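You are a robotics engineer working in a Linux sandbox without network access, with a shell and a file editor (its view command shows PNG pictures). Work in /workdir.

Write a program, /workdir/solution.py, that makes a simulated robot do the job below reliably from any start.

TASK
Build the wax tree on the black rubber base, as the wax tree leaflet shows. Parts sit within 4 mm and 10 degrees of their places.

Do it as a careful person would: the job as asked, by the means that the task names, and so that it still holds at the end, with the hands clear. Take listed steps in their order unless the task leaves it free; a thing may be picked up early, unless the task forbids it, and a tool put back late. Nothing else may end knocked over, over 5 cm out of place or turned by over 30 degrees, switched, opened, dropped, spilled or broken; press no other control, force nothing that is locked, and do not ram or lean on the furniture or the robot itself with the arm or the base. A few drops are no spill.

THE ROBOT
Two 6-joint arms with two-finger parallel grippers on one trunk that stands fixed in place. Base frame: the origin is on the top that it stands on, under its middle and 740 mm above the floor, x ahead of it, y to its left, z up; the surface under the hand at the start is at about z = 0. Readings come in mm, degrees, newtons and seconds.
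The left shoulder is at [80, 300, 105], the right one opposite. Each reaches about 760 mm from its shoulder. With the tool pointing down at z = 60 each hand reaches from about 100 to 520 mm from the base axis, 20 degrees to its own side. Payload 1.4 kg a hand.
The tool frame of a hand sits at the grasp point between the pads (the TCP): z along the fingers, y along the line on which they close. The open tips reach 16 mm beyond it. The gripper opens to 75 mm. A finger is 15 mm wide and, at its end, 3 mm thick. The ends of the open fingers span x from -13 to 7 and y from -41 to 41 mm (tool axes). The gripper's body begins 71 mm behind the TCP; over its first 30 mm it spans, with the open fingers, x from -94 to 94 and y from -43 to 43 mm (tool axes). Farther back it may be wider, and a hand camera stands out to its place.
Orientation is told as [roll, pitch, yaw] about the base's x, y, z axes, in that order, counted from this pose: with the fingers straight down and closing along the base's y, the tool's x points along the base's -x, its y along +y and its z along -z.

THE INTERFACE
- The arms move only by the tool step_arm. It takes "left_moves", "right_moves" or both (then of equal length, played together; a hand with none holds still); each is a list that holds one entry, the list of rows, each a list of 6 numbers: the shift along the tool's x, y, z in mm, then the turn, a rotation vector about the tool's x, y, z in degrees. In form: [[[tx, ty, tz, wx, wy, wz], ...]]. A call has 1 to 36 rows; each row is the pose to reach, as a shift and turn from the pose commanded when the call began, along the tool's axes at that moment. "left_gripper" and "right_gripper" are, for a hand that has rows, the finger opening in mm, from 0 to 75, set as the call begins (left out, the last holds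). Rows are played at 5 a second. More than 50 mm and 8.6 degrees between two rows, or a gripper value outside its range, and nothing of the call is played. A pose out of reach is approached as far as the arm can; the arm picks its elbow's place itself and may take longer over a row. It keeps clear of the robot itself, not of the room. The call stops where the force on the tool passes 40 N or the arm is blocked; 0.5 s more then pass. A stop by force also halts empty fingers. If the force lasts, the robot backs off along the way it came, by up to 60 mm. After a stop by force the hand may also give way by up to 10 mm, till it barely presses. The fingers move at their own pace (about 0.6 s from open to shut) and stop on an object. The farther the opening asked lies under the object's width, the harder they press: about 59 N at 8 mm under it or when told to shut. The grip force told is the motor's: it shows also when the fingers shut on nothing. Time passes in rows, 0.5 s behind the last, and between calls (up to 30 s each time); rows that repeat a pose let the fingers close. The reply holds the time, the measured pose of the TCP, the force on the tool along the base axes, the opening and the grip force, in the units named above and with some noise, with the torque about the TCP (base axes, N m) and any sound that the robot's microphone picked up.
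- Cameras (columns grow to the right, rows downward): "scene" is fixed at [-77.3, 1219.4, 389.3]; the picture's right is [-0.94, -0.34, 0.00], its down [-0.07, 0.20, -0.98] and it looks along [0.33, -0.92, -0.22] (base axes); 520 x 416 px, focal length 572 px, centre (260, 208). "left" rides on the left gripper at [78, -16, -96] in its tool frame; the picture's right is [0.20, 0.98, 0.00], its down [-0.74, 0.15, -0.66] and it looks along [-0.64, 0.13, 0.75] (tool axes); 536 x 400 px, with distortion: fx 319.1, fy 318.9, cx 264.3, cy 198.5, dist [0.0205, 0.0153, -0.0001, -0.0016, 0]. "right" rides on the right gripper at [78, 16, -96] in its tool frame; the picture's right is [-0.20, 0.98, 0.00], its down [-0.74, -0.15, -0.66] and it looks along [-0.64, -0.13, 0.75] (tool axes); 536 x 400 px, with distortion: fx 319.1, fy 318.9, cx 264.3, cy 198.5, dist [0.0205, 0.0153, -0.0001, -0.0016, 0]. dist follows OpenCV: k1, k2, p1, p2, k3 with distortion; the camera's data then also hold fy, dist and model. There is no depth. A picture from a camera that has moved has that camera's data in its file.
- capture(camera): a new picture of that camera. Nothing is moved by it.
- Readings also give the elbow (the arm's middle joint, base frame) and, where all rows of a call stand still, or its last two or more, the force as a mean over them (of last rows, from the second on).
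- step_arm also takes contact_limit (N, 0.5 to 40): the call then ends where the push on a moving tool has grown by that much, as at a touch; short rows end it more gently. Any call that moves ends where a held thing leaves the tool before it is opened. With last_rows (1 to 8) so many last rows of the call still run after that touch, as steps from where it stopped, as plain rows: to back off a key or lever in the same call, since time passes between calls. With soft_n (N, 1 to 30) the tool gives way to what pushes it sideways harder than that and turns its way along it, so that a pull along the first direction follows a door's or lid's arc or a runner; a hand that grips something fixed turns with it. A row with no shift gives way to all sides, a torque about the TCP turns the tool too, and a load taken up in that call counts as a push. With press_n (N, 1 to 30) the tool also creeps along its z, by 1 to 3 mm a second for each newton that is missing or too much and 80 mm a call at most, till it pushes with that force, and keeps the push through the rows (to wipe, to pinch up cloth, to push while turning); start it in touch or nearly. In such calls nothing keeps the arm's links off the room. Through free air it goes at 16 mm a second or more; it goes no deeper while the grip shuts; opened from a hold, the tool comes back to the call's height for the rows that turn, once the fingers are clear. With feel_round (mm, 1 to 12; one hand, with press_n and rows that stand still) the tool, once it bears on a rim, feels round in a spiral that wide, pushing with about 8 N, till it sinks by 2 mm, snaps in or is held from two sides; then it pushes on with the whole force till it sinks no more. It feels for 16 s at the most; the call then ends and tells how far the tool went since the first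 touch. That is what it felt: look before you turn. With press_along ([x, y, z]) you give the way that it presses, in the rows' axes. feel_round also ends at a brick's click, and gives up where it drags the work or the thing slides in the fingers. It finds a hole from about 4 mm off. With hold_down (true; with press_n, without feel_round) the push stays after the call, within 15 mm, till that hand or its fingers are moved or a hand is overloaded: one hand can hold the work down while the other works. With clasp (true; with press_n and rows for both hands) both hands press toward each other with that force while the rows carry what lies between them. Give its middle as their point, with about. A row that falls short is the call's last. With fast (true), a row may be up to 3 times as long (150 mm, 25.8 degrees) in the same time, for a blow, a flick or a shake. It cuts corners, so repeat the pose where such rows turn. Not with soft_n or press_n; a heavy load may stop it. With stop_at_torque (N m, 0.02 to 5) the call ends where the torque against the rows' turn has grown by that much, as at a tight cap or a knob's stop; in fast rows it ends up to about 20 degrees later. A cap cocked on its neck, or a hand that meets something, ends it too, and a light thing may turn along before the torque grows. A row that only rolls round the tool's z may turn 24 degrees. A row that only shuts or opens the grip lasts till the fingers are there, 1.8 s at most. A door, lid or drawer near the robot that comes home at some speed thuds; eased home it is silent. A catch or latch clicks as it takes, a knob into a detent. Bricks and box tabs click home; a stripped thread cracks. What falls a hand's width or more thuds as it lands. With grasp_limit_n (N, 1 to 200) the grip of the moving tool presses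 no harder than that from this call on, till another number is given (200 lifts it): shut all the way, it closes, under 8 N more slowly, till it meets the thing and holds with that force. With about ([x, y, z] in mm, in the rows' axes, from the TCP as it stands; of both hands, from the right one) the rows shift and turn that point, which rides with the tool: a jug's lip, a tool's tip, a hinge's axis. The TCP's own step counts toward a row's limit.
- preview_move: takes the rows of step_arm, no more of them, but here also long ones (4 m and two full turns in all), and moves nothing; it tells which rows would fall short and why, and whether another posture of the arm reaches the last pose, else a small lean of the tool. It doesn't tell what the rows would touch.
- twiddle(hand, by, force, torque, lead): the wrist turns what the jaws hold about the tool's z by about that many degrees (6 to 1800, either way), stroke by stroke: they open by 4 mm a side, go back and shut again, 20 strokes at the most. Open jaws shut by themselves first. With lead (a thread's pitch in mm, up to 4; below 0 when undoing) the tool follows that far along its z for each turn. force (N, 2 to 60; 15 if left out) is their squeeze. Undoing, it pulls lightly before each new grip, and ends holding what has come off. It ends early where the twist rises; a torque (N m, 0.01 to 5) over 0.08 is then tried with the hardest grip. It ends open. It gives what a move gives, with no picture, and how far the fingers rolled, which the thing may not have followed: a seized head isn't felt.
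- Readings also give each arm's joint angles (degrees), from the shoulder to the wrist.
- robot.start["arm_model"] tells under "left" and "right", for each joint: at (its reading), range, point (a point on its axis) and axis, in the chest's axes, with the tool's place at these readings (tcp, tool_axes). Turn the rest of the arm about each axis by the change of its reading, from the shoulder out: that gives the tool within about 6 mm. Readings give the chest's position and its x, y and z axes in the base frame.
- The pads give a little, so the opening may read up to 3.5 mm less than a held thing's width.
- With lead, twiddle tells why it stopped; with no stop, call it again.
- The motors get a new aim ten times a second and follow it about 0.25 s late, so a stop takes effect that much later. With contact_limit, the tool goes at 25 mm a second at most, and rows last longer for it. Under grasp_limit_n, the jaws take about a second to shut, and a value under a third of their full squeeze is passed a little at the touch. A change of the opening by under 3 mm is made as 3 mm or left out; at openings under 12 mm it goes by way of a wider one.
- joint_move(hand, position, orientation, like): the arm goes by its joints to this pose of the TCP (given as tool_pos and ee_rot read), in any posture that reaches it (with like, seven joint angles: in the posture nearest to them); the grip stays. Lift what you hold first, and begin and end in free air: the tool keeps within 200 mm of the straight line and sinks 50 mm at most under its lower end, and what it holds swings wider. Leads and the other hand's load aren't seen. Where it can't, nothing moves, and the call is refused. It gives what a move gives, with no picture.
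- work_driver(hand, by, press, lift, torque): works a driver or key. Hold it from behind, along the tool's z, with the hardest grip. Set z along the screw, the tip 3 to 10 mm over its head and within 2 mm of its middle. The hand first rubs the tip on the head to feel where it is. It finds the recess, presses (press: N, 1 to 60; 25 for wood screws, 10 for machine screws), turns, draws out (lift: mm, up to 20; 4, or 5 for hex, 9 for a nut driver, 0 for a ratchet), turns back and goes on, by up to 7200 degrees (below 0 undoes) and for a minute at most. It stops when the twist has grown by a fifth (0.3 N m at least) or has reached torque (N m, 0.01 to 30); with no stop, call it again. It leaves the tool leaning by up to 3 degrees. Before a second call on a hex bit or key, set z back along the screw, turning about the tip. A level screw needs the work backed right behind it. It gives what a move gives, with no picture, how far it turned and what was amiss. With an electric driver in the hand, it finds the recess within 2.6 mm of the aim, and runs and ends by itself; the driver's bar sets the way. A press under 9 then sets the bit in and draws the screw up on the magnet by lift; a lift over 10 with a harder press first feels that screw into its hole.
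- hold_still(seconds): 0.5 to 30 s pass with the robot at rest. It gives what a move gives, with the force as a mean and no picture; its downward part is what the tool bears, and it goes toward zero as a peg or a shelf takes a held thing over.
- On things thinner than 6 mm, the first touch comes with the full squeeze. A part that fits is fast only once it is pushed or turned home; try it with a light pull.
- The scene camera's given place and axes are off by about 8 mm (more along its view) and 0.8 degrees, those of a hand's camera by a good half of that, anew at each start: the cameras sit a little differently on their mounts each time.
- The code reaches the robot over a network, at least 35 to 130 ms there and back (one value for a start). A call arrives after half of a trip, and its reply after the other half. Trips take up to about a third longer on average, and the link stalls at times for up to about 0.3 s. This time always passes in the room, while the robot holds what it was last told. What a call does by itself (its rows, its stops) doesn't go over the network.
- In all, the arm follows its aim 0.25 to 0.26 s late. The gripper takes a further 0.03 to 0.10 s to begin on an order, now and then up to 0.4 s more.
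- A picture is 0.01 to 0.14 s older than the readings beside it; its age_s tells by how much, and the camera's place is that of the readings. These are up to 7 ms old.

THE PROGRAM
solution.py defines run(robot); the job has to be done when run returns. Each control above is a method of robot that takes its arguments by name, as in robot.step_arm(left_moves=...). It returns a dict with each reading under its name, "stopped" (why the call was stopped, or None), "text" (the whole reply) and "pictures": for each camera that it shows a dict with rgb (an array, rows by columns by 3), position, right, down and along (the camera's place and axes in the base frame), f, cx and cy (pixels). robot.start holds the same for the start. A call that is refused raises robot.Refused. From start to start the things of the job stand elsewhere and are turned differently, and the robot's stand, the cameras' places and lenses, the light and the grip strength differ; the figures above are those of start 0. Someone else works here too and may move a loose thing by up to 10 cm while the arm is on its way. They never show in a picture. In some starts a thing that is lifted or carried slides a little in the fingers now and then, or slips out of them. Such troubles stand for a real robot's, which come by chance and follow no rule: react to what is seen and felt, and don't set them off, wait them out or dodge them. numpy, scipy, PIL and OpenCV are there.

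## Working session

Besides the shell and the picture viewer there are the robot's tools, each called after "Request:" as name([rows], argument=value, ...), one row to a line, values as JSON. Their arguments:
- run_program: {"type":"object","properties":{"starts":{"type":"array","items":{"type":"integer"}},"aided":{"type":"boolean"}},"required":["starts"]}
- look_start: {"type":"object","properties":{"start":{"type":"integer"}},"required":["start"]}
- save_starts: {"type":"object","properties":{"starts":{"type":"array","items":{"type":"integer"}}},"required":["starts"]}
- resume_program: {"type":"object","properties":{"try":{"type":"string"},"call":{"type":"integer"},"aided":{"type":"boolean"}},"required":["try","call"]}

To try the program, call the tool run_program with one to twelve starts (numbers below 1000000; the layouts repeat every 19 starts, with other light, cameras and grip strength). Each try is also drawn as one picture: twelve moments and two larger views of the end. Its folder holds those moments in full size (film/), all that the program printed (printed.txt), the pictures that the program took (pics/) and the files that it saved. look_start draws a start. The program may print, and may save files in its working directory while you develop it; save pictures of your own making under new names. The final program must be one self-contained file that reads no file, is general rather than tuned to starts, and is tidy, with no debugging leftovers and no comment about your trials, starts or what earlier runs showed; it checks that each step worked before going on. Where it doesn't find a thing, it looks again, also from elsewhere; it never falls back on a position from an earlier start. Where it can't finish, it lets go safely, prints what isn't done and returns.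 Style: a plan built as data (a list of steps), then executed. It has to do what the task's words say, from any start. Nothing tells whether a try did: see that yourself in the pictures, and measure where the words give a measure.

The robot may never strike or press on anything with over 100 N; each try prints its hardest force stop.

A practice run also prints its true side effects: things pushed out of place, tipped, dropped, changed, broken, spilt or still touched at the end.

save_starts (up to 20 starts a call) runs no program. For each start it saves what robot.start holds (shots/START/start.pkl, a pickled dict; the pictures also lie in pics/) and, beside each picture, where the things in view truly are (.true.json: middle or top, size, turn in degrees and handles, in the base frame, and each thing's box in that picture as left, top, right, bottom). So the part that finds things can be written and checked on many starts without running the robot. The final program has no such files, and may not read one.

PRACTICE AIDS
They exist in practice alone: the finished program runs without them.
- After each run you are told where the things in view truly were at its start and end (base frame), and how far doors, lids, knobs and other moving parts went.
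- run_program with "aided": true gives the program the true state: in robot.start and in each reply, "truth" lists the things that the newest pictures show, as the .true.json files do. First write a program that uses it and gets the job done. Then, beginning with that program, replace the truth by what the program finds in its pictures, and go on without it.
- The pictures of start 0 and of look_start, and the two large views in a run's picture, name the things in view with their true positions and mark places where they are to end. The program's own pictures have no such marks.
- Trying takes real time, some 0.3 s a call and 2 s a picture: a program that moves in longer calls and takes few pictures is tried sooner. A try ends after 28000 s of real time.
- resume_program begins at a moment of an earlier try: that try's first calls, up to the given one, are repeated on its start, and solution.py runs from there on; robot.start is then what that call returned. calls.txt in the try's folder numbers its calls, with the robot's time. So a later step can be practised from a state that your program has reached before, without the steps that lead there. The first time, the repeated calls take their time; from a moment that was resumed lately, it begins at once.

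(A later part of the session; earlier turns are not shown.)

View /workdir/v/a.png

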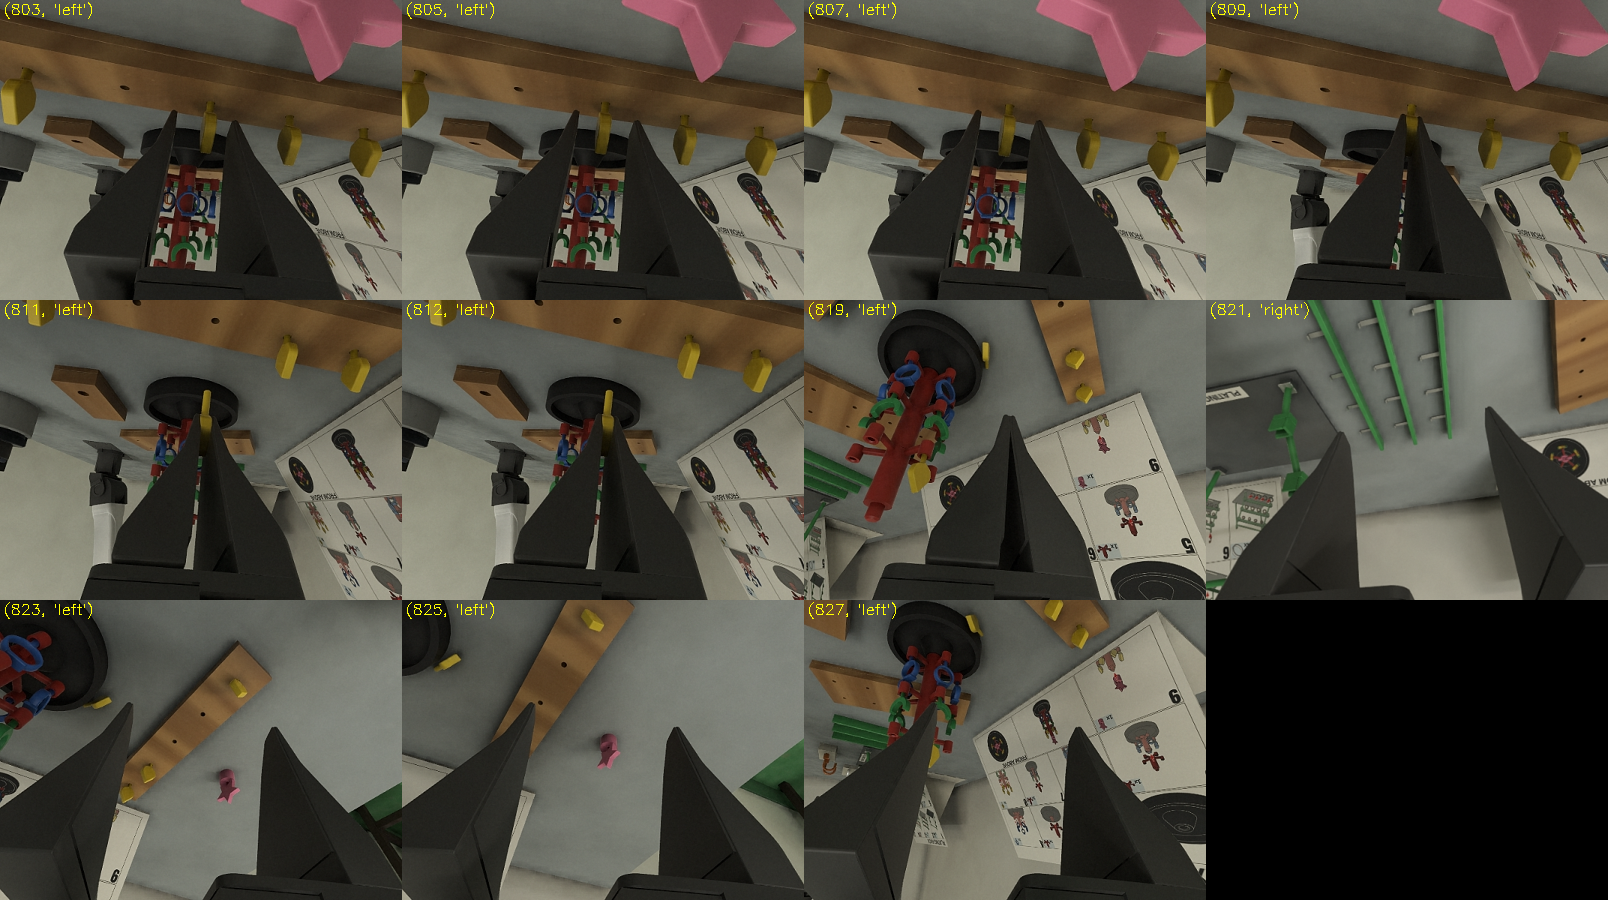

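```bash
cd /workdir; cat src/i_skills.py
```

```text
# ---------------------------------------------------------------- picking and putting

Transfer = namedtuple('Transfer', 'cost arm thing grasp width seat', defaults=[None] * 5)
NO_TRANSFER = Transfer(np.inf)
Offset = namedtuple('Offset', 'beside height tilt twist')


def cheapest(transfers):
    return min(transfers, key=lambda transfer: transfer.cost, default=NO_TRANSFER)


class Seat(namedtuple('Seat', 'parent pose play datum tenant', defaults=[180, None, None])):
    """Where a part belongs: a pose on another thing or on the table, and the twist that it may have there.
    With a datum, the pose counts as if the parent were in line with that thing. A tenant has to be moved out first."""

    @property
    def fineness(self):
        """The twist to aim for."""
        return 0.3 + self.play / 6

    def place(self):
        below = self.parent.place() if self.parent else np.eye(4)
        twist = Seat(None, below).offset(self.datum).twist if self.datum else 0
        return below @ turn(twist * Z) @ self.pose

    def turns(self, thing):
        """The seats in which a thing looks as it does in this one; if it sits there already, the nearest alone."""
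        seats = [self._replace(pose=self.pose @ turn(yaw * Z)) for yaw in range(0, 360, thing.kind.period or 20)]
        if self.parent and thing.parent is self.parent:
            return [min(seats, key=lambda seat: norm(seat.pose - thing.pose))]
        return seats

    def offset(self, thing):
        pose = inv(self.place()) @ thing.place()
        return Offset(norm(pose[:2, 3]), pose[2, 3], lean(pose), wrap(heading(pose[:3, 0]), thing.kind.period or 1))

    def midway(self, thing):
        """The place between a thing in this seat and where it should be."""
        return thing.place() @ motion(six_of(inv(thing.place()) @ self.turns(thing)[0].place()) / 2)

    def distance(self, thing):
        return norm(np.multiply(self.offset(thing), [1, 1, 0.1, 0.1]))

    def has_home(self, thing):
        """Whether a thing is all the way in, however it is twisted."""
        beside, height, tilt, _ = self.offset(thing)
        return max(beside, abs(height)) < 2.5 and tilt < 18

    def skews(self, thing):
        """Whether a thing is twisted by more than the play, of which it has less if it leans as well."""
        _, _, tilt, twist = self.offset(thing)
        return abs(twist) > self.play - min(tilt / 7, 1.1) ** 2

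    def holds(self, thing):
        """Whether a thing sits within the 4 mm and 10 degrees that are asked for."""
        beside, height, tilt, twist = self.offset(thing)
        return np.hypot(beside, height) < 4 and max(tilt, abs(twist)) < 10


class Fitter(Pilot):
    """Takes parts and sets them into their seats."""

    AWKWARD = 90  # a transfer that costs more may be better made by way of the table
    WIDE, NARROW = 24, 12  # how much wider than a part the fingers open
    SQUEEZE, TOUCH = 30, 4  # N
    CREEP = [0.2, 0.05, 0.2, 0.4, 1, 0.4]  # how a part may shift between the pads as it is pulled or pushed

    def hold_costs(self, arm, poses, opening, balls):
        """How awkward it is to work in each pose; infinite where it can't be done."""
        joints = arm.solve(poses)
        costs, left = np.full(poses.shape[:-2], np.inf), leeway(joints)
        can = left > 4
        if can.any():
            clear, corners = self.clearance(arm, joints[can], opening, balls, False), self.corners(arm, joints[can], opening, False)
            berths = np.minimum(5 - hand_wire(opening)[:, 2] / 3, 12)  # the tips are guided more finely than the rest
            scrape = (self.ground.height(corners, berths) - corners[..., 2]).max(1)
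            body, elbow = carry(poses[can], HAND.points)[..., 2].min(1), joints[can][:, 2]
            wants = np.maximum([9 - clear, 4.5 - clear, scrape, scrape - 5, 40 - body, 25 - self.room(corners), 80 - elbow], 0)
            cost = (30 / left[can] + [1 / 3, 10, 1 / 3, 4, 1 / 60, 1 / 15, 1 / 150] @ wants ** 2
                    + 3 * (norm(poses[can][:, :3, 3] - arm.stand[:3, 3], axis=1) / 400) ** 4)
            costs[can] = np.where((clear > 1) & (body > 2), cost, np.inf)
        return costs

    def gape(self, thing, width):
        return width + (self.NARROW if thing.parent or fallen(thing.pose) else self.WIDE)

    @staticmethod
    def grips(kind, place):
        """For each way to grip a part at a place: the width, the tool's poses, and how awkward each of them is.
        With the camera tilted far up, the part hides its own lower end."""
        for grip in kind.grips:
            headings = grip.headings or heading(place[2]) + np.arange(0, 360, 180 if fallen(place) else 10)
            yaws, tilts = grid(headings, range(-120, 121) if fallen(place) else range(-60, 76, 5)).T
            costs = grip.cost + np.minimum(((tilts - 22) / 14) ** 2, 25) + 2 * np.clip(-15 - tilts, 0, 25)
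            yield grip.width, place @ grasp_pose(grip.height, yaws, tilts), costs

    @staticmethod
    def grabs(kind, place):
        """Like `grips`, for taking a fallen part from above at any angle, which is good enough to shift it."""
        points, choices = carry(place, kind.shape.wire(2)), grid((0, 180), range(-30, 31, 15))
        for slant, aside in grid(range(-75, 91, 15), (-5, 0, 5)):
            frame = shift(carry(place, kind.grips[0].height * Z)) @ turn((heading(place[:3, 2]) + slant) * Z) @ shift(aside * X)
            along, across, _ = carry(inv(frame), points).T
            low, high = np.percentile(across[np.abs(along) < 6], [0, 100])
            poses = frame @ shift((low + high) / 2 * Y) @ grasp_pose(0, *choices.T)
            yield high - low, poses, abs(slant) / 8 + 2 * abs(aside) + (choices[:, 1] / 20) ** 2

    def transfers(self, thing, place, seats, grips=None):
        """For each seat the easiest way to get a thing into it from a place with one grasp; the tips keep off the ground."""
        best, balls, heights = [NO_TRANSFER] * len(seats), self.obstacles([thing]), carry(place, thing.kind.shape.points)[:, 2]
        for arm, (width, poses, costs) in itertools.product(self.arms, grips or self.grips(thing.kind, place)):
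            gape = self.gape(thing, width)
            tips = carry(poses, grid((-7, 7), (-gape / 2, gape / 2), [15.3]))[..., 2].min(1)
            rise = np.maximum(heights.min() + min(0.13 * np.ptp(heights), 3) - tips, 0)
            grasps = inv(place) @ (poses + np.multiply.outer(rise, shift(Z) - np.eye(4)))
            costs = np.where(np.abs(poses[:, 2, 1]) < 0.2, costs + rise + self.hold_costs(arm, place @ grasps, gape, balls), np.inf)
            for tried in thing.tries if norm((place - thing.place())[:3, 3]) < 3 else ():
                alike = np.einsum('nij,ij->nj', grasps[:, :3, 1:3], tried[:3, 1:3]) ** 8
                costs += alike[:, 0] * (8 * alike[:, 1] + 30 * fallen(place))
            can = np.isfinite(costs)
            if can.any():
                best = [cheapest([rival, self.delivery(arm, thing, grasps[can], costs[can], width, seat)])
                        for rival, seat in zip(best, seats)]
        return best

    def delivery(self, arm, thing, grasps, costs, width, seat):
        """The best of some grasps for working at a seat."""
        turns, balls = seat.turns(thing), self.obstacles([thing, seat.tenant] + self.borne(thing))
        poses = np.array([turned.place() for turned in turns])[:, None] @ grasps
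        costs = costs + self.hold_costs(arm, poses, width + self.NARROW, balls) + 40 * bool(seat.tenant)
        way, grasp = np.unravel_index(costs.argmin(), costs.shape)
        return Transfer(costs.min(), arm, thing, grasps[grasp], width, turns[way])

    def rests(self, thing, pose):
        """Seats on free spots of the table that have a thing as in a pose, but at all headings."""
        balls, shape = self.obstacles([thing] + self.borne(thing)), thing.kind.shape
        pose = shift(-np.r_[carry(pose, shape.middle)[:2], carry(pose, shape.points)[:, 2].min()]) @ pose
        points, seats = Ground.POINTS, []
        space = np.min([self.ground.margins, self.room(points[:, None]) - 40,
                        (cdist(points, balls[:, :3]) - balls[:, 3]).min(1)], axis=0) - shape.radius
        merits = np.minimum(space, 60) - np.abs(points[:, 0] - 320) / 8 - norm(points - thing.middle(), axis=1) / 20
        for _ in range(6):
            if space.max() > 8:
                spot = points[space > 8][merits[space > 8].argmax()]
                seats += [Seat(None, shift(spot) @ turn(yaw * Z) @ pose) for yaw in range(0, 360, 30)]
                space[norm(points - spot, axis=1) < 100] = 0
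        return seats

    def relay(self, thing, seats):
        """The transfer to the place on the table from which a thing is best brought to one of its seats."""
        kind, place = thing.kind, thing.place()

        def sequel(pose):
            if kind.foot:  # a pattern ends up on its face
                pose = shift([*pose[:2, 3], 3]) @ turn((heading(pose[:3, 2]) + 90) * Z) @ turn(90 * X)
            return min(cheapest(self.transfers(thing, pose, seats)).cost, 300) + 100 * bool(kind.foot and not fallen(place))

        firsts = self.transfers(thing, place, self.rests(thing, place), fallen(place) and self.grabs(kind, place))
        return cheapest(first._replace(cost=first.cost + sequel(first.seat.pose)) for first in firsts if first.cost < np.inf)

    def servo(self, arm, look, goal, point, tolerance, patience=30):
        """Nudges an arm till `look()` shows it in the posture `goal()`. The tolerance widens as the tries go by."""
        least = np.inf
        for tries in range(patience):
            look()
            rates = arm.strictness(point, tolerance)
            error = norm(rates @ (goal() - arm.joints))
            least = min(least, error)
            if least > 3 + 40 / (1 + tries) and tries > 3:
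                break
            if error < 1.3 + 1.5 * tries / patience or not arm.mend(goal(), rates):
                return
        raise Astray(f'the {arm.side} hand does not come to rest at its goal')

    def confirm(self, arms, *things):
        """Looks with some arms, makes sure that their pictures do not speak against some things, and gives all that they show."""
        judged, seen = [], []
        for arm in arms:
            verdicts = self.look(arm, steady=seen)
            judged += verdicts
            seen += filter(verdicts.get, verdicts)
        for thing in things:
            if thing not in seen and (thing in judged or thing not in self.things):
                raise Trouble(f'the {thing.name} is not where it should be')
        return seen

    def eye(self, arms, target, *things):
        """Like `confirm`, but the target, or some of the stack that it belongs to, has to be seen."""
        if not any(seen.stack()[-1] is target.stack()[-1] for seen in self.confirm(arms, target, *things)):
            self.judge(target.stack()[-1], False, arms[0].camera.place()[:3, 3])
            raise Trouble(f'the {target.name} is not in sight')

    def shake(self, thing):
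        """Allows for what a touch may have done to a thing and to all below it."""
        for each in thing.stack():
            each.loosen(self.jolt(each) * (0.05 if each.parent else 0.005))

    def approach(self, arm, thing, grasp, width):
        """Brings the open fingers down round a thing."""
        def goal(height):
            return raised(arm.solve(thing.place() @ grasp), height)

        thing.tries.append(grasp)
        self.travel(arm, goal(65), self.gape(thing, width))
        for look, height in (self.confirm, 32), (self.eye, 3):
            look([arm], thing)
            arm.glide(goal(height), pace=0.6)

    def seize(self, arm, thing, grasp, width):
        """Shuts the fingers on the thing between them; on the tree it does so gently. A fallen thing is tried even
        if something keeps the hand from the very spot, and it may swing round between the pads."""
        askew = fallen(thing.place())
        with suppress(Astray if askew else ()):
            self.servo(arm, lambda: self.confirm([arm], thing), lambda: arm.solve(thing.place() @ grasp), PINCH,
                       [0.4, 0.4, 1.5, 0.8, 0.8, 2] if thing.parent else [0.9, 0.9, 1.5, 2, 2, 3], 6 if askew else 30)
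        arm.grip(0, grasp_limit_n=self.TOUCH if thing.parent else self.SQUEEZE)
        self.shake(thing)
        if not (2 if askew else width - 4) < arm.opening < width + 4:
            arm.grip(self.gape(thing, width))
            raise Trouble(f'the fingers did not close on the {thing.name}')
        thing.attach(arm.tool)
        arm.held, arm.deliveries = thing, 0
        thing.loosen(self.slide(thing, [1.5, 1.5, 1, 10, 5, 10] if askew else [0.4, 1.2, 0.4, 2, 1.5, 3]))
        self.confirm([arm], thing)

    def stem_is_free(self, arm):
        """Whether the lower end of the held pattern shows."""
        picture, colour = self.capture(arm), arm.held.kind.colour
        end = picture.paint([Solid(colour, Shape([stem(5)]), arm.held.seen_from(arm.camera)[0])])
        return cv2.mean(picture.likeness[colour], end)[0] > 0.2

    def pick(self, arm, thing, grasp, width):
        """Takes a thing up. A slanted stem would jam in its hole, and one that brings its board along is put back."""
        home, plugged = Seat(thing.parent, thing.pose), thing.kind.foot and not fallen(thing.pose)
        self.approach(arm, thing, grasp, width)
        self.seize(arm, thing, grasp, width)
        if home.parent:
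            arm.grip(0, grasp_limit_n=self.SQUEEZE)
        place, pivot = thing.place(), thing.kind.depth / 2 * Z
        if plugged and slanted(place):
            upright = shift(carry(place, pivot)) @ turn(heading(place[:3, 0]) * Z) @ shift(-pivot)
            arm.glide(raised(arm.solve(upright @ inv(thing.pose)), 1), pace=0.4, straight=True)
        below = arm.joints
        arm.lift(55)
        thing.loosen(self.slide(thing, self.CREEP))
        self.confirm([arm], thing)
        if plugged and arm.opening > 2 and not self.stem_is_free(arm):
            arm.glide(below, pace=0.3, straight=True)
            self.release(arm, home)
            raise Trouble(f'the {thing.name} sticks in its hole')

    def move(self, arm, thing, grasp, width, seat):
        self.pick(arm, thing, grasp, width)
        self.deliver(arm, [seat])

    def straighten(self, arm, thing, grasp, width, seat):
        """Turns a part in its seat till it is in line, unless a close look shows that it is."""
        self.approach(arm, thing, inv(thing.place()) @ seat.midway(thing) @ grasp if thing.kind.foot else grasp, width)
        self.confirm([arm], thing)
        if seat.skews(thing):
            (self.square if thing.kind.foot else self.turn_back)(arm, thing, grasp, width, seat)
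        self.leave([arm], thing)

    def square(self, arm, thing, grasp, width, seat):
        """Lets the pads bring a pattern into line without gripping it."""
        self.servo(arm, lambda: self.look(arm), lambda: arm.solve(seat.place() @ grasp), PINCH, [0.6, 0.6, 1.5, 1.5, 1.5, 1.5])
        for opening in width + 4, width, width + 4, self.gape(thing, width):
            arm.grip(opening, grasp_limit_n=self.TOUCH)
        thing.pose = seat.pose
        thing.loosen(2 * self.jolt(thing))

    def turn_back(self, arm, thing, grasp, width, seat):
        self.seize(arm, thing, grasp, width)
        place = shift(Z / 2) @ seat.place()
        with suppress(Trouble):
            self.servo(arm, lambda: self.look(arm), lambda: arm.solve(place @ inv(thing.pose)), thing.pose[:3, 3],
                       [0.5, 0.5, 1, 0.6, 0.6, seat.fineness])
        self.release(arm, seat)

    def deliver(self, arm, seats):
        """Brings the held thing to the easiest of some seats. If this grasp is no good for that, it goes on the table."""
        thing = arm.held

        def best(choices):
            return cheapest(self.delivery(arm, thing, inv(thing.pose)[None], 0, arm.opening, seat) for seat in choices)

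        arm.deliveries += 1 + len(thing.misses)
        transfer = best(seats if arm.deliveries < 4 else [])
        for pose in [np.eye(4)] * (not thing.kind.foot) + [thing.place(), FINGERS_DOWN @ thing.pose]:
            if transfer.cost > self.AWKWARD and arm.deliveries > 1:
                transfer = cheapest([transfer, best(self.rests(thing, pose))])
        if transfer.cost == np.inf:
            raise Trouble(f'the {thing.name} sits badly in the hand')
        if transfer.seat.parent:
            self.put(arm, transfer.seat)
        else:
            self.lay(arm, transfer.seat)

    def release(self, arm, seat):
        """Lets go in two stages, so that the part sinks into its seat between the pads."""
        thing = arm.held
        for opening in arm.opening + np.array([3.3, self.NARROW]):
            arm.grip(opening)
        arm.held = None
        thing.attach(seat.parent)
        thing.pose = shift((seat.pose - thing.pose)[2, 3] * Z) @ thing.pose
        thing.loosen(variance([0.3, 0.3, 2, 3, 3, 3] if seat.parent else [1.5, 1.5, 1.5, 3, 3, 3]))

    def leave(self, arms, thing):
        """Takes the first arm's open hand off a part on the tree, and sees how the part sits."""
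        self.shake(thing.parent)
        self.confirm(arms)
        arms[0].lift(50)
        self.shake(thing)
        for below in thing.stack()[1:-1]:
            below.come_to_rest()
        self.eye(arms, thing.parent, thing)

    def lose(self, arm, seats):
        """Gives up the thing that has left a hand. If it was over a seat, it is looked for there first."""
        thing, arm.held = arm.held, None
        for seat in sorted(seats, key=lambda seat: seat.distance(thing))[:1]:
            if seat.offset(thing).beside < 5:
                thing.attach(seat.parent)
                thing.pose, thing.misses = seat.pose, [Z]
                return
        self.forget(thing)

    def lay(self, arm, seat):
        """Lays the held thing down on the table."""
        self.travel(arm, raised(arm.solve(seat.pose @ inv(arm.held.pose)), 45))
        self.look(arm)
        arm.glide(raised(arm.solve(seat.pose @ inv(arm.held.pose)), 2), pace=0.4, straight=True)
        arm.held.tries.clear()
        self.release(arm, seat)
        arm.lift(55)
        self.look(arm)

    def put(self, arm, seat):
        """Lines the held part up over its seat, lowers it well into it, and lets go. The tree is loose and bears no push."""
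        thing, depth = arm.held, arm.held.kind.depth

        def tip():
            return thing.pose[:3, 3]

        def entry():
            return arm.solve(seat.place() @ shift((depth - 1) * Z) @ inv(thing.pose))

        def gap():
            """How far over the rim the part is lined up; the longer the arm's lever, the more its nudges stray."""
            return max(arm.rates(tip())[2, 1] ** 2 / 12, 3)

        def hover(extra=0):
            return entry() + SHOULDER * (1 + gap() + extra) / arm.rates(tip())[2, 1]

        def height():
            return seat.offset(thing).height

        def look():
            self.eye(eyes, seat.parent, thing)

        def feel():
            thing.loosen(self.slide(thing, self.CREEP))
            self.shake(seat.parent)
            look()

        def enter():
            self.servo(arm, look, hover, tip(), [0.25, 0.25, gap() / 2, 1.3, 1.3, seat.fineness])
            above, level = arm.joints, seat.place()
            for _ in range(3):
                arm.sink(tip(), height() - depth + 4.2)
                feel()
                beside = seat.offset(thing).beside
                tipped = lean(inv(level) @ seat.place()) * bool(thing.kind.foot)  # a stem on a cup's rim tips the wheel
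                if height() < depth - max(1.5 + 2 * tipped, 2.5) and beside < 2.5:
                    return True
                if beside > (0.9 if height() > depth - 1.2 else 2.5) or tipped > 0.9:
                    break
            arm.nudge((above - arm.joints) * SHOULDER)
            feel()
            return False

        self.travel(arm, raised(entry(), 45))
        self.confirm([arm], thing, seat.parent)
        eyes = [arm] + self.watch(arm, carry(seat.place(), (depth + 5) * Z), entry())
        look()
        arm.glide(hover(gap()), pace=0.6, straight=True)
        if not any(enter() for _ in range(4)):
            raise Trouble(f'the {thing.name} does not find its seat')
        for force in [] if thing.kind.foot else [0, 2, 6]:
            if height() < 3.5:
                break
            way = arm.rates(tip())[:3, 1]
            if not force and (height() - 2) * norm(way[:2]) < -way[2]:
                arm.sink(tip(), height() - 2)
            else:
                arm.press(raised(arm.joints, 1 - height()), tip(), force)
            feel()
        self.release(arm, seat)
        self.leave(eyes, thing)
```

```bash
cd /workdir; cat src/j_plan.py
```

```text
# ---------------------------------------------------------------- the job

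Step = namedtuple('Step', 'title part count level seats play')
Step.__doc__ = """Sets some parts of one kind. The seats are poses on the part of the trunk at that level, where the base is
at 0. A part that is twisted by more than the play gets straightened."""

CUPS = [spoke @ shift([0, CUP_CIRCLE, 3.4]) for spoke in SPOKES]
PLAN = [
    Step('set the sprue button into the base', 'button', 1, 0, [shift(8.1 * Z)], 60),
    Step('set the first wheel on the button', 'wheel', 1, 1, [shift(30 * Z) @ turn(yaw * Z) for yaw in range(0, 72, 6)], 8),
    Step('set the rings into the first wheel', 'ring', 5, 2, CUPS, 7),
    Step('set the second wheel on the first', 'wheel', 1, 2, [shift(46 * Z)], 4),
    Step('set the crescents into the second wheel', 'crescent', 5, 3, CUPS, 7),
    Step('set the third wheel on the second', 'wheel', 1, 3, [shift(46 * Z)], 4),
    Step('set the drops into the third wheel', 'drop', 5, 4, CUPS, 7),
    Step('set the star on top', 'star', 1, 4, [shift(46 * Z) @ spoke for spoke in SPOKES], 7),
]


class Builder(Fitter):
    """Works through a plan, and sets right what goes wrong on the way."""

    SPARE_TRIES, TOUCH_UPS, DEAD_ENDS = 25, 2, 3

    def __init__(self, robot, plan):
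        super().__init__(robot)
        self.plan, self.touch_ups, self.dead_ends, self.reopened = plan, Counter(), Counter(), set()

    def trunk(self):
        """The base and the parts that are stacked on its axis, from below."""
        bases = sorted(self.loose('base'), key=lambda base: (len(self.borne(base)), len(base.sights)))[-1:]
        parts = [thing for base in bases for thing in self.borne(base) if not thing.kind.foot]
        return bases + sorted(parts, key=lambda thing: len(thing.stack()))

    def seats(self, step):
        """A step's seats. All along the trunk they are in line with the first wheel."""
        trunk = self.trunk()
        return [Seat(parent, pose, step.play, trunk[2] if step.count == 1 and step.level > 2 else None)
                for parent in trunk[step.level:][:1] for pose in step.seats]

    def cover(self, step):
        """The parts of the trunk that lie over a step's parts."""
        return self.trunk()[step.level + 1 + (step.count == 1):]

    def sitting(self, step):
        """The parts that a step has set so far, with their seats."""
        seats = self.seats(step)
        return {thing: min(seats, key=lambda seat: seat.distance(thing))
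                for thing in self.things if seats and thing.parent is seats[0].parent and thing.name == step.part}

    def free(self, step):
        taken = self.sitting(step).values()
        return [seat for seat in self.seats(step) if len(taken) < step.count and not any(seat.pose is each.pose for each in taken)]

    def holds(self, step):
        return sum(seat.holds(thing) for thing, seat in self.sitting(step).items()) == step.count

    def askew(self, step):
        """The parts of a step that are worth setting right, with their seats. One that is out of bounds gets twice the tries,
        and is worth taking a single part off the tree again."""
        cover = self.cover(step)
        if cover and (self.borne(cover[0]) or step.title in self.reopened or self.holds(step)):
            return {}
        return {thing: seat for thing, seat in self.sitting(step).items()
                if self.touch_ups[thing] < self.TOUCH_UPS * (seat.skews(thing) if seat.has_home(thing) and seat.holds(thing) else 2)}

    def supply(self, step):
        """The parts off the tree that may serve in a step. A wheel that bears patterns belongs to their tier."""
        patterns = [each.part for each in self.plan if each.level == step.level + 1]
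        things = [thing for thing in self.things if thing.name == step.part and thing.proven and not thing.stack()[1:]]
        return ([thing for thing in things if any(each.name in patterns for each in self.borne(thing))]
                or [thing for thing in things if not self.borne(thing)])

    def missing(self, steps):
        """What has yet to be found for some steps."""
        wanted = Counter(['base'] + [step.part for step in steps for _ in range(step.count)])
        return wanted - Counter(thing.name for thing in self.things if thing.proven and (thing.parent or not thing.misses))

    def outlook(self, step, seat):
        """How awkward the patterns of the later steps will be if this step's part goes into a seat."""
        cost = 0
        for later in self.plan:
            if later.count > 1 and self.loose(later.part):
                parts = sorted(self.loose(later.part), key=lambda thing: thing.pose[0, 3])
                thing, tier = parts[len(parts) // 2], seat.pose @ shift(46 * (later.level - step.level - 1) * Z)
                transfers = self.transfers(thing, thing.pose, [Seat(seat.parent, tier @ pose) for pose in later.seats])
                cost += sum(min(transfer.cost, 60) ** 2 / 30 for transfer in transfers)
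        return cost

    def rescue(self, step, thing):
        """The next transfer for a part that is hard to bring. It may go by way of the table, or another may make room for it."""
        sitting, free = self.sitting(step), self.free(step)
        moves = {tenant: cheapest(self.transfers(tenant, tenant.place(), free)) for tenant in sitting}
        seats = free + [seat._replace(tenant=tenant) for tenant, seat in sitting.items() if moves[tenant].cost < self.AWKWARD]
        best = cheapest(self.transfers(thing, thing.place(), seats) + [self.relay(thing, seats)])
        return moves.get(best.seat and best.seat.tenant, best)

    def choose(self, step):
        """The next transfer: the easiest where there is a choice, and the hardest first where all have to be made.
        If there seem to be too many patterns, those count that were seen the most."""
        things = sorted(self.supply(step), key=lambda thing: -len(thing.sights))[:len(self.free(step)) if step.count > 1 else None]
        best = cheapest(self.rescue(step, thing) for thing in things if thing.kind.foot and fallen(thing.pose))
        if best.cost < np.inf:
            return best
        table = [self.transfers(thing, thing.place(), self.free(step)) for thing in things]
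        by_seat, by_thing = ([best for best in map(cheapest, rows) if best.cost < self.AWKWARD] for rows in (zip(*table), table))
        if not by_seat:
            return cheapest(self.rescue(step, thing) for thing in things)
        if step.count > 1:
            return max(by_seat + by_thing, key=lambda transfer: transfer.cost)
        return min(by_seat, key=lambda transfer: transfer.cost + (len(by_seat) > 1 and self.outlook(step, transfer.seat)))

    def places_for(self, thing, steps):
        return [seat for step in steps if thing in self.supply(step) and not self.cover(step) for seat in self.free(step)]

    def removal(self):
        """The transfer that takes the top of the trunk down to the table."""
        top = self.trunk()[-1]
        return cheapest(self.transfers(top, top.place(), self.rests(top, np.eye(4))))

    def bring(self, step):
        """Brings one of a step's parts; what covers its seats has to come off first."""
        transfer = NO_TRANSFER
        if self.supply(step) and self.cover(step):
            transfer = self.removal()
        elif self.supply(step) and self.free(step):
            transfer = self.choose(step)
        if transfer.cost == np.inf:
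            self.dead_ends[step.title] += 1
            raise Trouble(f'no way is seen to {step.title}')
        self.move(*transfer[1:])

    def touch_up(self, step):
        """Makes a move to set one of a step's parts right, if that is called for and can be done. Tells whether it did."""
        for thing, seat in self.askew(step).items():
            if self.cover(step):
                self.reopened.add(step.title)
                transfer = self.removal()
                if transfer.cost < self.AWKWARD:
                    self.move(*transfer[1:])
                return True
            home, place, grips = seat.has_home(thing), thing.place(), None
            if home and thing.kind.foot:
                place = seat.midway(thing)
                grips = [next(self.grips(thing.kind, place))]
            transfer, = self.transfers(thing, place, [seat], grips)
            if transfer.cost < (self.AWKWARD if home and seat.holds(thing) else np.inf):
                self.touch_ups[thing] += 1
                (self.straighten if home else self.move)(*transfer[1:])
                return True
        return False

    def advance(self, steps):
        """Makes the next move that some steps need. Tells whether they need none."""
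        due = [step for step in steps if len(self.sitting(step)) < step.count][:1]
        for arm in self.arms:
            if arm.held:
                self.deliver(arm, self.places_for(arm.held, due))
                return False
        for step in steps:
            if step in due:
                self.bring(step)
                return False
            if self.touch_up(step):
                return False
        return True

    def recover(self):
        """Gets the hands clear after a mishap, feels whether they still hold anything, and looks for what is gone."""
        for arm in self.arms:
            if arm.held:
                arm.grip(0)
                arm.held.loosen(self.jolt(arm.held))
                if arm.opening < 2:
                    self.lose(arm, self.places_for(arm.held, self.plan))
            balls = self.obstacles(self.load(arm))
            if self.clearance(arm, arm.joints[None], arm.opening, balls)[0] < 15 or arm.tool.place()[2, 3] < 70:
                arm.lift(45)
            arm.settle()
            self.look(arm, explore=True)
        self.survey(lambda: not self.missing(self.plan), self.MOST_VIEWS // 5)

    def persist(self, action, tries):
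        """Repeats an action till it succeeds, and recovers from its troubles. Tells whether it did."""
        for _ in range(tries):
            try:
                if action():
                    return True
            except (Trouble, self.robot.Refused) as trouble:
                print(f'Trying again: {trouble}.')
                with suppress(Trouble, self.robot.Refused):
                    self.recover()
        return False

    def take_stock(self):
        self.survey(lambda: self.loose('leaflet') and not self.missing(self.plan))
        return not self.missing(self.plan)

    def do(self, steps):
        """Does the last of some steps, and sees to it that the earlier ones still hold."""
        def attempt():
            hopeful = [step for step in steps if self.dead_ends[step.title] < self.DEAD_ENDS]
            self.survey(lambda: not self.missing(hopeful), self.MOST_VIEWS // (3 if any(map(self.supply, hopeful)) else 1))
            if not self.missing(self.plan):
                self.losses.clear()
            return self.advance(hopeful)

        return self.persist(attempt, steps[-1].count + self.SPARE_TRIES)

    def withdraw(self):
        """Puts down what a hand still holds, and folds the arms."""
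        for arm in self.arms:
            if arm.held:
                self.deliver(arm, [])
            self.travel(arm, TUCKED)
        return True

    def build(self):
        """Gives the steps that are not done."""
        for arm in self.arms:
            arm.settle()
            self.look(arm, explore=True)
        self.persist(self.take_stock, 3)
        for count in range(1, len(self.plan) + 1):
            if not self.do(self.plan[:count]):
                break
        self.persist(self.withdraw, 4)
        return [step for step in self.plan if not self.holds(step)]


def run(robot):
    undone = Builder(robot, PLAN).build()
    for step in undone:
        print(f'Not done: {step.title}.')
    if not undone:
        print('The wax tree stands as the leaflet shows it.')
```

```bash
cd /workdir; cat src/g_world.py; cat dev/drops.py
```

```text
# ---------------------------------------------------------------- seeing

class Ground:
    """A map of where the table has been seen to be bare. Elsewhere there may be boards, blocks and bars."""

    CELL, CLUTTER = 4, 18
    XS, YS = np.arange(0, 680, CELL), np.arange(-520, 760, CELL)
    POINTS = grid(XS, YS, [0])

    def __init__(self):
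        self.bare, self.margins = np.zeros(len(self.POINTS)), np.full(len(self.POINTS), -np.inf)

    def note(self, picture, camera, hidden):
        seen = carry(inv(camera), self.POINTS)
        pixels, far = picture.pixels(seen), norm(seen, axis=1)
        shown = picture.shows(pixels, 1) & (seen[:, 2] > 1) & (far < min(2.5 * camera[2, 3], 450))
        column, row = pixels[shown].round().astype(int).T
        grey = picture.grey[row, column]
        trust = 0.5 * (1 - hidden[row, column]) * np.where(grey, 1, (camera[2, 3] / far[shown]) ** 3)  # low views miss spots behind things
        self.bare[shown] += trust * (grey - self.bare[shown])
        bare = np.uint8(self.bare > 0.3).reshape(len(self.XS), -1)
        outside, inside = (cv2.distanceTransform(mask, cv2.DIST_L2, 5).ravel() for mask in (bare, 1 - bare))
        self.margins = self.CELL * (outside - inside)

    def height(self, points, berths):
        """How high each point has to be to give the clutter a berth."""
        cells = ((points - self.POINTS[0]) / self.CELL).round().astype(int)
        margins = self.margins[np.ravel_multi_index((cells[..., 0], cells[..., 1]), (len(self.XS), len(self.YS)), 'clip')]
        return np.interp(margins - berths, (-8, 12), (1, 0)) * (self.CLUTTER + berths / 3)


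class World:
    """The arms and the things that their cameras have found."""

    BOARD_TOP = 14
    LONE = 0.03  # where more of its outline has merged, a crescent may be just the end of a green bar
    SHOVE = [4, 4, 0.05, 0.1, 0.1, 6]  # how a thing may move on the table,
    WOBBLE = [0.3, 0.3, 0.6, 3, 3, 4]  # in its seat,
    SLIDE = [3, 0.5, 3, 3, 9, 3]  # and in the fingers, along the tool's axes

    def __init__(self, robot):
        self.robot, self.belief, self.ground, self.things = robot, Belief(), Ground(), []
        left, right = self.arms = [Arm(robot, side, self.belief) for side in FEET]
        left.mate, right.mate = right, left
        self.losses = []  # where things have gone missing
        self.bearings = []  # directions in which the right camera has seen things that the left one found

    def oriented(self, arm):
        """Whether an arm knows its place well enough not to take a pattern for its neighbour."""
        return arm is self.arms[0] or len(self.bearings) > 2

    def loose(self, name):
        """The things of a name that lie on their own and were seen there from two places."""
        return [thing for thing in self.things if thing.name == name and not thing.parent and thing.proven]

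    def borne(self, thing):
        return [other for other in self.things if thing in other.stack()[1:]]

    def load(self, arm):
        return [thing for thing in self.things if arm.held in thing.stack()]

    @staticmethod
    def slide(thing, sigmas):
        """The covariance for a held thing that shifts and turns between the pads, along the tool's axes."""
        effect = adjoint(inv(thing.pose) @ shift(PINCH))
        return effect @ variance(sigmas) @ effect.T

    def jolt(self, thing):
        """The covariance for how a thing may have moved on its own, if it is not where it was."""
        if isinstance(thing.parent, Tool):
            return self.slide(thing, self.SLIDE)
        if thing.parent:
            return variance(self.WOBBLE)
        steady = not thing.kind.foot and not slanted(thing.pose)
        return level_variance(thing.pose, self.SHOVE) + (not steady) * variance(self.WOBBLE)

    def forget(self, thing):
        for each in [each for each in self.things if thing in each.stack()]:
            self.losses += [each.middle()] * each.proven
            self.things.remove(each)
            self.belief.remove(each)

    def solids(self, arm):
        """The solids of the hands, and of each thing that may be in view, in the frame of an arm's camera."""
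        back = inv(arm.camera.place())

        def in_view(solid):
            middle = carry(solid.pose, solid.shape.middle)
            return (np.abs(middle[:2]) < middle[2] * arm.lens.centre / arm.lens.focal + 1.3 * solid.shape.radius).all()

        hands = [solid._replace(pose=back @ solid.pose) for each in self.arms for solid in each.solids()]
        things = {thing: Solid(thing.kind.colour, thing.kind.shape, back @ thing.place()) for thing in self.things}
        return list(filter(in_view, hands)), {thing: solid for thing, solid in things.items() if in_view(solid)}

    def capture(self, arm):
        return Picture(self.robot.capture(camera=arm.side)['pictures'][arm.side])

    def learn(self, rates, fit, floor):
        """The measurement that a fit amounts to, where it is no better than a floor; and how surprising it is."""
        strength, axes = np.linalg.eigh(fit.information)
        axes, strength = axes[:, strength > 1e-3].T, strength[strength > 1e-3]
        sensitivity, surprise = axes @ rates, axes @ fit.pull / strength
        noise = np.diag(1 / strength) + axes @ floor @ axes.T
        oddness = surprise @ np.linalg.solve(sensitivity @ self.belief.spread @ sensitivity.T + noise, surprise)
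        return (sensitivity, surprise, noise), oddness

    def find_fingers(self, picture, arm):
        """Finds how a camera sits on its hand from the outline of the fingers."""
        pieces = [shape.points[piece] + side * arm.opening / 2 * Y for side, shape in FINGERS.items() for piece in shape.pieces]
        pose, rates = arm.tool.seen_from(arm.camera)
        roots = Solid('black', Shape([grid((-90, 5), (-80, 80), (-42, -100))]), pose)
        fit = picture.fit(Solid('black', Shape(pieces), pose), rates @ self.belief.spread @ rates.T, [roots], True)
        if fit and fit.share > 0.72:
            self.belief.measure(*self.learn(rates, fit, variance([0.3] * 3 + [0.25] * 3))[0])
            arm.finger_fits += 1

    def look(self, arm, explore=False, steady=()):
        """Takes a picture and brings the belief up to date; the steady things have just been seen by the other camera.
        Tells for the things that it could judge whether they are there."""
        picture = self.capture(arm)
        if arm.finger_fits < 3 and arm.opening > 70:
            self.find_fingers(picture, arm)
        eye, oriented = arm.camera.place()[:3, 3], self.oriented(arm)
        ranges = {thing: norm(thing.middle() - eye) for thing in self.solids(arm)[1] if oriented or not thing.kind.foot}
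        near = sorted((thing for thing in ranges if ranges[thing] < 450), key=ranges.get)[:None if explore else 16]
        near.sort(key=lambda thing: (not thing.proven, len(thing.misses), ranges[thing] / thing.kind.shape.radius ** 0.5))
        verdicts = {}
        for thing in near:
            movable = list(itertools.takewhile(lambda each: each not in steady and not verdicts.get(each), thing.stack()))
            verdict = self.track(picture, arm, thing, movable, any(verdicts.values()))
            if verdict is not None:
                verdicts[thing] = verdict
                self.judge(thing, verdict, eye)
            if verdict and not oriented:
                thing.note(self.bearings, eye)
        for older, thing in itertools.combinations(list(self.things), 2):
            double = thing.kind.colour == older.kind.colour and not thing.proven and not older.misses
            if double and norm(thing.middle() - older.middle()) < 0.7 * older.kind.shape.radius:
                self.forget(thing)
        if oriented:
            hands, things = self.solids(arm)
            known = grown(picture.paint(hands + [solid for thing, solid in things.items() if not thing.misses]), 2)
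            self.ground.note(picture, arm.camera.place(), known)
        if oriented and explore:
            self.discover(picture, arm, 1 - known)
            self.follow_base(picture, arm)
        return verdicts

    def judge(self, thing, seen, eye):
        """Notes whether a thing was seen. One that is missed from several sides is gone, unless what bears it has moved."""
        if seen:
            thing.misses.clear()
            thing.note(thing.sights, eye)
        elif not any(below.misses for below in thing.stack()[1:]):
            thing.note(thing.misses, eye)
            if len(thing.misses) > thing.proven + bool(thing.parent) and not self.borne(thing) and not isinstance(thing.parent, Tool):
                self.forget(thing)

    def follow_base(self, picture, arm):
        """If the base has turned up elsewhere, moves the tree there."""
        bases = self.loose('base')
        if len(bases) < 2 or not bases[0].misses:
            return
        old, new = bases[0], bases[-1]
        new.pose = shift(new.pose[:3, 3] - old.pose[:3, 3]) @ old.pose
        for thing in sorted(self.borne(old), key=lambda thing: len(thing.stack())):
            thing.sights, thing.misses = [], []
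            thing.loosen(self.jolt(thing) if thing.kind.foot else variance([0, 0, 0, 0, 0, 4]))
            if thing.parent is old:
                thing.parent = new
            elif not thing.kind.foot:
                self.turn_tier(picture, arm, thing)
        self.forget(old)

    def turn_tier(self, picture, arm, wheel):
        """Turns a wheel with its patterns till their colours agree with a picture."""
        tier = [wheel] + [thing for thing in self.things if thing.parent is wheel and thing.kind.foot]

        def agreement(yaw):
            pose = inv(arm.camera.place()) @ wheel.place() @ turn(yaw * Z) @ inv(wheel.place())
            solids = [Solid(thing.kind.colour, thing.kind.shape, pose @ thing.place()) for thing in tier]
            return sum(cv2.mean(picture.likeness[solid.colour], picture.paint([solid]))[0] for solid in solids) - abs(yaw) / 3000

        wheel.pose = wheel.pose @ turn(max(range(-180, 180, 4), key=agreement) * Z)

    def hiding(self, arm, thing):
        """The solids that may hide some of a thing."""
        hands, things = self.solids(arm)
        solids = hands + [solid for other, solid in things.items() if other is not thing]
        place = thing.place()
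        if thing.kind.foot and place[2, 3] < self.BOARD_TOP and not fallen(place):
            solids.append(Solid('wood', BOARD, inv(arm.camera.place()) @ shift(place[:3, 3] * [1, 1, 0])))
        return solids

    def track(self, picture, arm, thing, movable, anchored):
        """Fits a thing that may have moved with some of its stack. Gives whether it is there, or None if the picture
        cannot tell. Unless the picture is anchored by other things, the arm may be off as well."""
        kind = thing.kind
        pose, rates = thing.seen_from(arm.camera)
        solid, others = Solid(kind.colour, kind.shape, pose), self.hiding(arm, thing)
        watched = thing is arm.mate.held  # the camera that rides with it misjudges its distance alike each time
        doubt = watched * shift_variance(0.006 * arm.mate.camera.seen_from(thing)[0][:3, 3])
        spread, sight = rates @ self.belief.spread @ rates.T + doubt, inv(pose)[:3, 3]
        scale = picture.focal[0] / norm(sight)
        fit = picture.fit(solid, spread, others, search=scale * (np.diag(spread) @ [1, 1, 1, 0.3, 0.3, 0]) ** 0.5 > 3)
        if fit is None or fit.count < max(0.45 * scale * kind.shape.radius, 14) and not watched:
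            return None
        plain = fit.count > 1.2 * scale * kind.shape.radius and scale > 0.9
        jolts = {each: self.jolt(each) for each in movable} or ({thing: 30 * doubt} if watched and plain else {})
        if fit.share < 0.8:
            wide = 3 * spread + sum(rates[:, each.rows] @ jolt @ rates[:, each.rows].T for each, jolt in jolts.items())
            second = picture.fit(solid, wide, others, search=True)
            if second and second.share > max(0.5 + fit.share / 2, 0.78) and second.count > (0.5 if watched else 0.7) * fit.count:
                fit = second
            elif fit.share < 0.62 and plain and movable and self.respin(picture, thing, solid, wide, others):
                return self.track(picture, arm, thing, [], anchored)
        if fit.share < (0.62 if thing.proven else 0.75):
            return False if plain and fit.share + fit.merged < 0.5 else None
        if fit.merged > self.LONE and not thing.parent and (thing.misses or not thing.checked):
            return None
        floor = variance([0.05, 0.05, 0.05, 0.25, 0.25, 0.4 if kind.period else 1000]) + shift_variance(0.002 * sight)
        thing.loosen(doubt)
        for boldness in 0.3, 1, 4:
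            measurement, oddness = self.learn(rates, fit, floor)
            if oddness < 25:
                break
            if anchored and not jolts:
                return None
            for each, jolt in jolts.items():
                each.loosen(boldness * jolt)
            if not anchored:
                arm.tool.doubt()
            if not thing.proven:
                thing.sights.clear()
        self.belief.measure(*measurement)
        return True

    def respin(self, picture, thing, solid, spread, others):
        """Tries whether a part on the tree has spun in its seat, and if so turns it."""
        stride = thing.kind.period // 6 * isinstance(thing.parent, Thing)
        spin = variance([0, 0, 0, 3, 3, stride / 2])
        fits = [picture.fit(solid._replace(pose=solid.pose @ turn(k * stride * Z)), spread + spin, others, search=True)
                for k in range(-2, 4) if stride]
        best = max((fit for fit in fits if fit and fit.share > 0.85 and fit.count > 20), key=lambda fit: fit.count * fit.share ** 4, default=None)
        if best:
            thing.pose = thing.pose @ turn(six_of(inv(solid.pose) @ best.pose)[3:])
            thing.loosen(spin + self.jolt(thing))
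        return bool(best)

    def discover(self, picture, arm, free):
        """Tries to explain each patch of colour that no known thing accounts for."""
        for colour, mask in picture.masks.items():
            mask = cv2.morphologyEx(mask, cv2.MORPH_CLOSE, np.ones((9, 9))) if colour == 'black' else mask
            patches = cv2.morphologyEx(mask.astype(np.uint8) * free, cv2.MORPH_OPEN, np.ones((9, 9) if colour == 'black' else (1, 1)))
            boxes = cv2.connectedComponentsWithStats(patches)[2][1:]
            for box in sorted(boxes[boxes[:, 4] > 70].tolist(), key=lambda box: -box[4])[:8]:
                for score, name, pose in self.guesses(picture, arm, colour, (mask - 0.5) * free, box)[:2]:
                    if score > 0.5 and self.admit(picture, arm, name, pose, slanted(pose)):
                        break

    def resting_poses(self, kind):
        """The ways in which a kind stands or lies, or leans on something after a fall, each at many headings."""
        yield [shift(kind.foot * Z) @ turn(yaw * Z) for yaw in range(0, kind.period % 360 or 1, 12)]
        leaning = itertools.product((60, 90, 120) if kind.foot else (20, 60, 90, 120), range(0, kind.period or 1, 45))
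        for tilt, roll in {*kind.lying, *(leaning if self.losses and kind.lying else ())}:
            pose = turn(tilt * X) @ turn(roll * Z)
            pose[2, 3] = -carry(pose, kind.shape.points)[:, 2].min()
            yield [turn(yaw * Z) @ pose for yaw in range(0, 360, 15)]

    def guesses(self, picture, arm, colour, evidence, box):
        """For each way of resting, the pose that best explains a patch, as (score, name, pose). The likeliest comes first;
        as long as nothing has been lost, things are likely to stand."""
        camera, found = arm.camera.place(), []

        def put(pose, shape, pixel):
            middle, ray = carry(pose, shape.middle), camera[:3, :3] @ picture.ray(pixel)
            reach = np.clip((middle[2] - camera[2, 3]) / min(ray[2], -0.01), 60, 480)
            return shift((camera[:3, 3] + reach * ray - middle) * [1, 1, 0]) @ pose

        def slid(pose, shape):
            solid = Solid(colour, shape, inv(camera) @ pose)
            score, move = picture.match(solid, evidence, box)
            return score, put(pose, shape, picture.pixels(carry(solid.pose, shape.middle)) + move)

        centre = np.array(box[:2]) + np.array(box[2:4]) / 2
        if -430 * unit(camera[:3, :3] @ picture.ray(centre))[2] < camera[2, 3] - 30:
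            return found
        for name, kind in KINDS.items():
            for poses in self.resting_poses(kind) if kind.colour == colour else ():
                score, pose = max((slid(put(pose, kind.shape, centre), kind.shape) for pose in poses), key=lambda pair: pair[0])
                if score > 0.3:
                    score, pose = slid(pose, kind.shape)
                    found.append((score - 0.05 * slanted(pose), name, pose))
        return sorted(found, key=lambda guess: 0.2 * slanted(guess[2]) * (not self.losses) - guess[0])

    def admit(self, picture, arm, name, pose, rough):
        """Adds a thing if its outline fits near a guessed pose. After a rough guess, it starts over from that fit."""
        kind, camera = KINDS[name], arm.camera.place()
        resting = [9, 14, 14] if slanted(pose) else [0.15, 0.3, 0.3]
        thing = Thing(self.belief, name, pose, level_variance(pose, [4, 4, *resting, 10]))
        self.things.append(thing)
        seen, rates = thing.seen_from(arm.camera)
        sight, others = inv(seen)[:3, 3], self.hiding(arm, thing)
        sight = sight / (pose[2, :3] @ sight)
        height = pose[2, :3] @ (rates @ self.belief.spread @ rates.T)[:3, :3] @ pose[2, :3]
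        spread = level_variance(pose, [2, 2, 0.1, resting[1] + 1, resting[2] + 1, 10]) + height * shift_variance(sight)
        fit = picture.fit(Solid(kind.colour, kind.shape, seen), spread, others, search=True)
        size = picture.focal[0] * kind.shape.radius / norm(pose[:3, 3] - camera[:3, 3])
        sure = fit and fit.share > 0.9 and not slanted(pose)  # an upright pattern shows little outline from above
        fewest = max(0.6 * size, 14) if sure else 1.1 * size
        if fit is None or rough or fit.share < 0.75 or fit.count < fewest or fit.merged > self.LONE:
            self.forget(thing)
            return bool(fit and rough) and self.admit(picture, arm, name, camera @ fit.pose, False)
        thing.loosen(level_variance(pose, [60, 60, 0, 0, 0, 20]))
        angle = 5 if slanted(pose) else 1
        floor = variance([0.3, 0.3, 0.3, angle, angle, 1 + angle if kind.period else 1000]) + shift_variance(2 * sight)
        self.belief.measure(*self.learn(rates, fit, floor)[0])
        thing.note(thing.sights, camera[:3, 3])
        return True
import random
def with_drops(R,picks,seed):
    """lets the part go in mid-carry at the given fresh picks"""
    rnd=random.Random(seed);opk=Fitter.pick;og=Arm.glide;seen=[];due=[]
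    def pick(s,arm,t,g,w):
        fresh=not t.parent and not fallen(t.pose)
        n=sum(len(s.sitting(st)) for st in PLAN)
        opk(s,arm,t,g,w)
        if fresh and n in picks and n not in seen:
            seen.append(n);due[:]=[arm]
    def glide(a,g,*b,**k):
        if due and a is due[0] and a.held:
            due.clear();og(a,a.joints+rnd.uniform(.2,.8)*(g-a.joints),*b,**k)
            print('   !! DROP',R.n,a.held.name,a.held.place()[:3,3]);a.grip(a.opening+12);raise Trouble('dropped on purpose')
        og(a,g,*b,**k)
    Fitter.pick=pick;Arm.glide=glide
```

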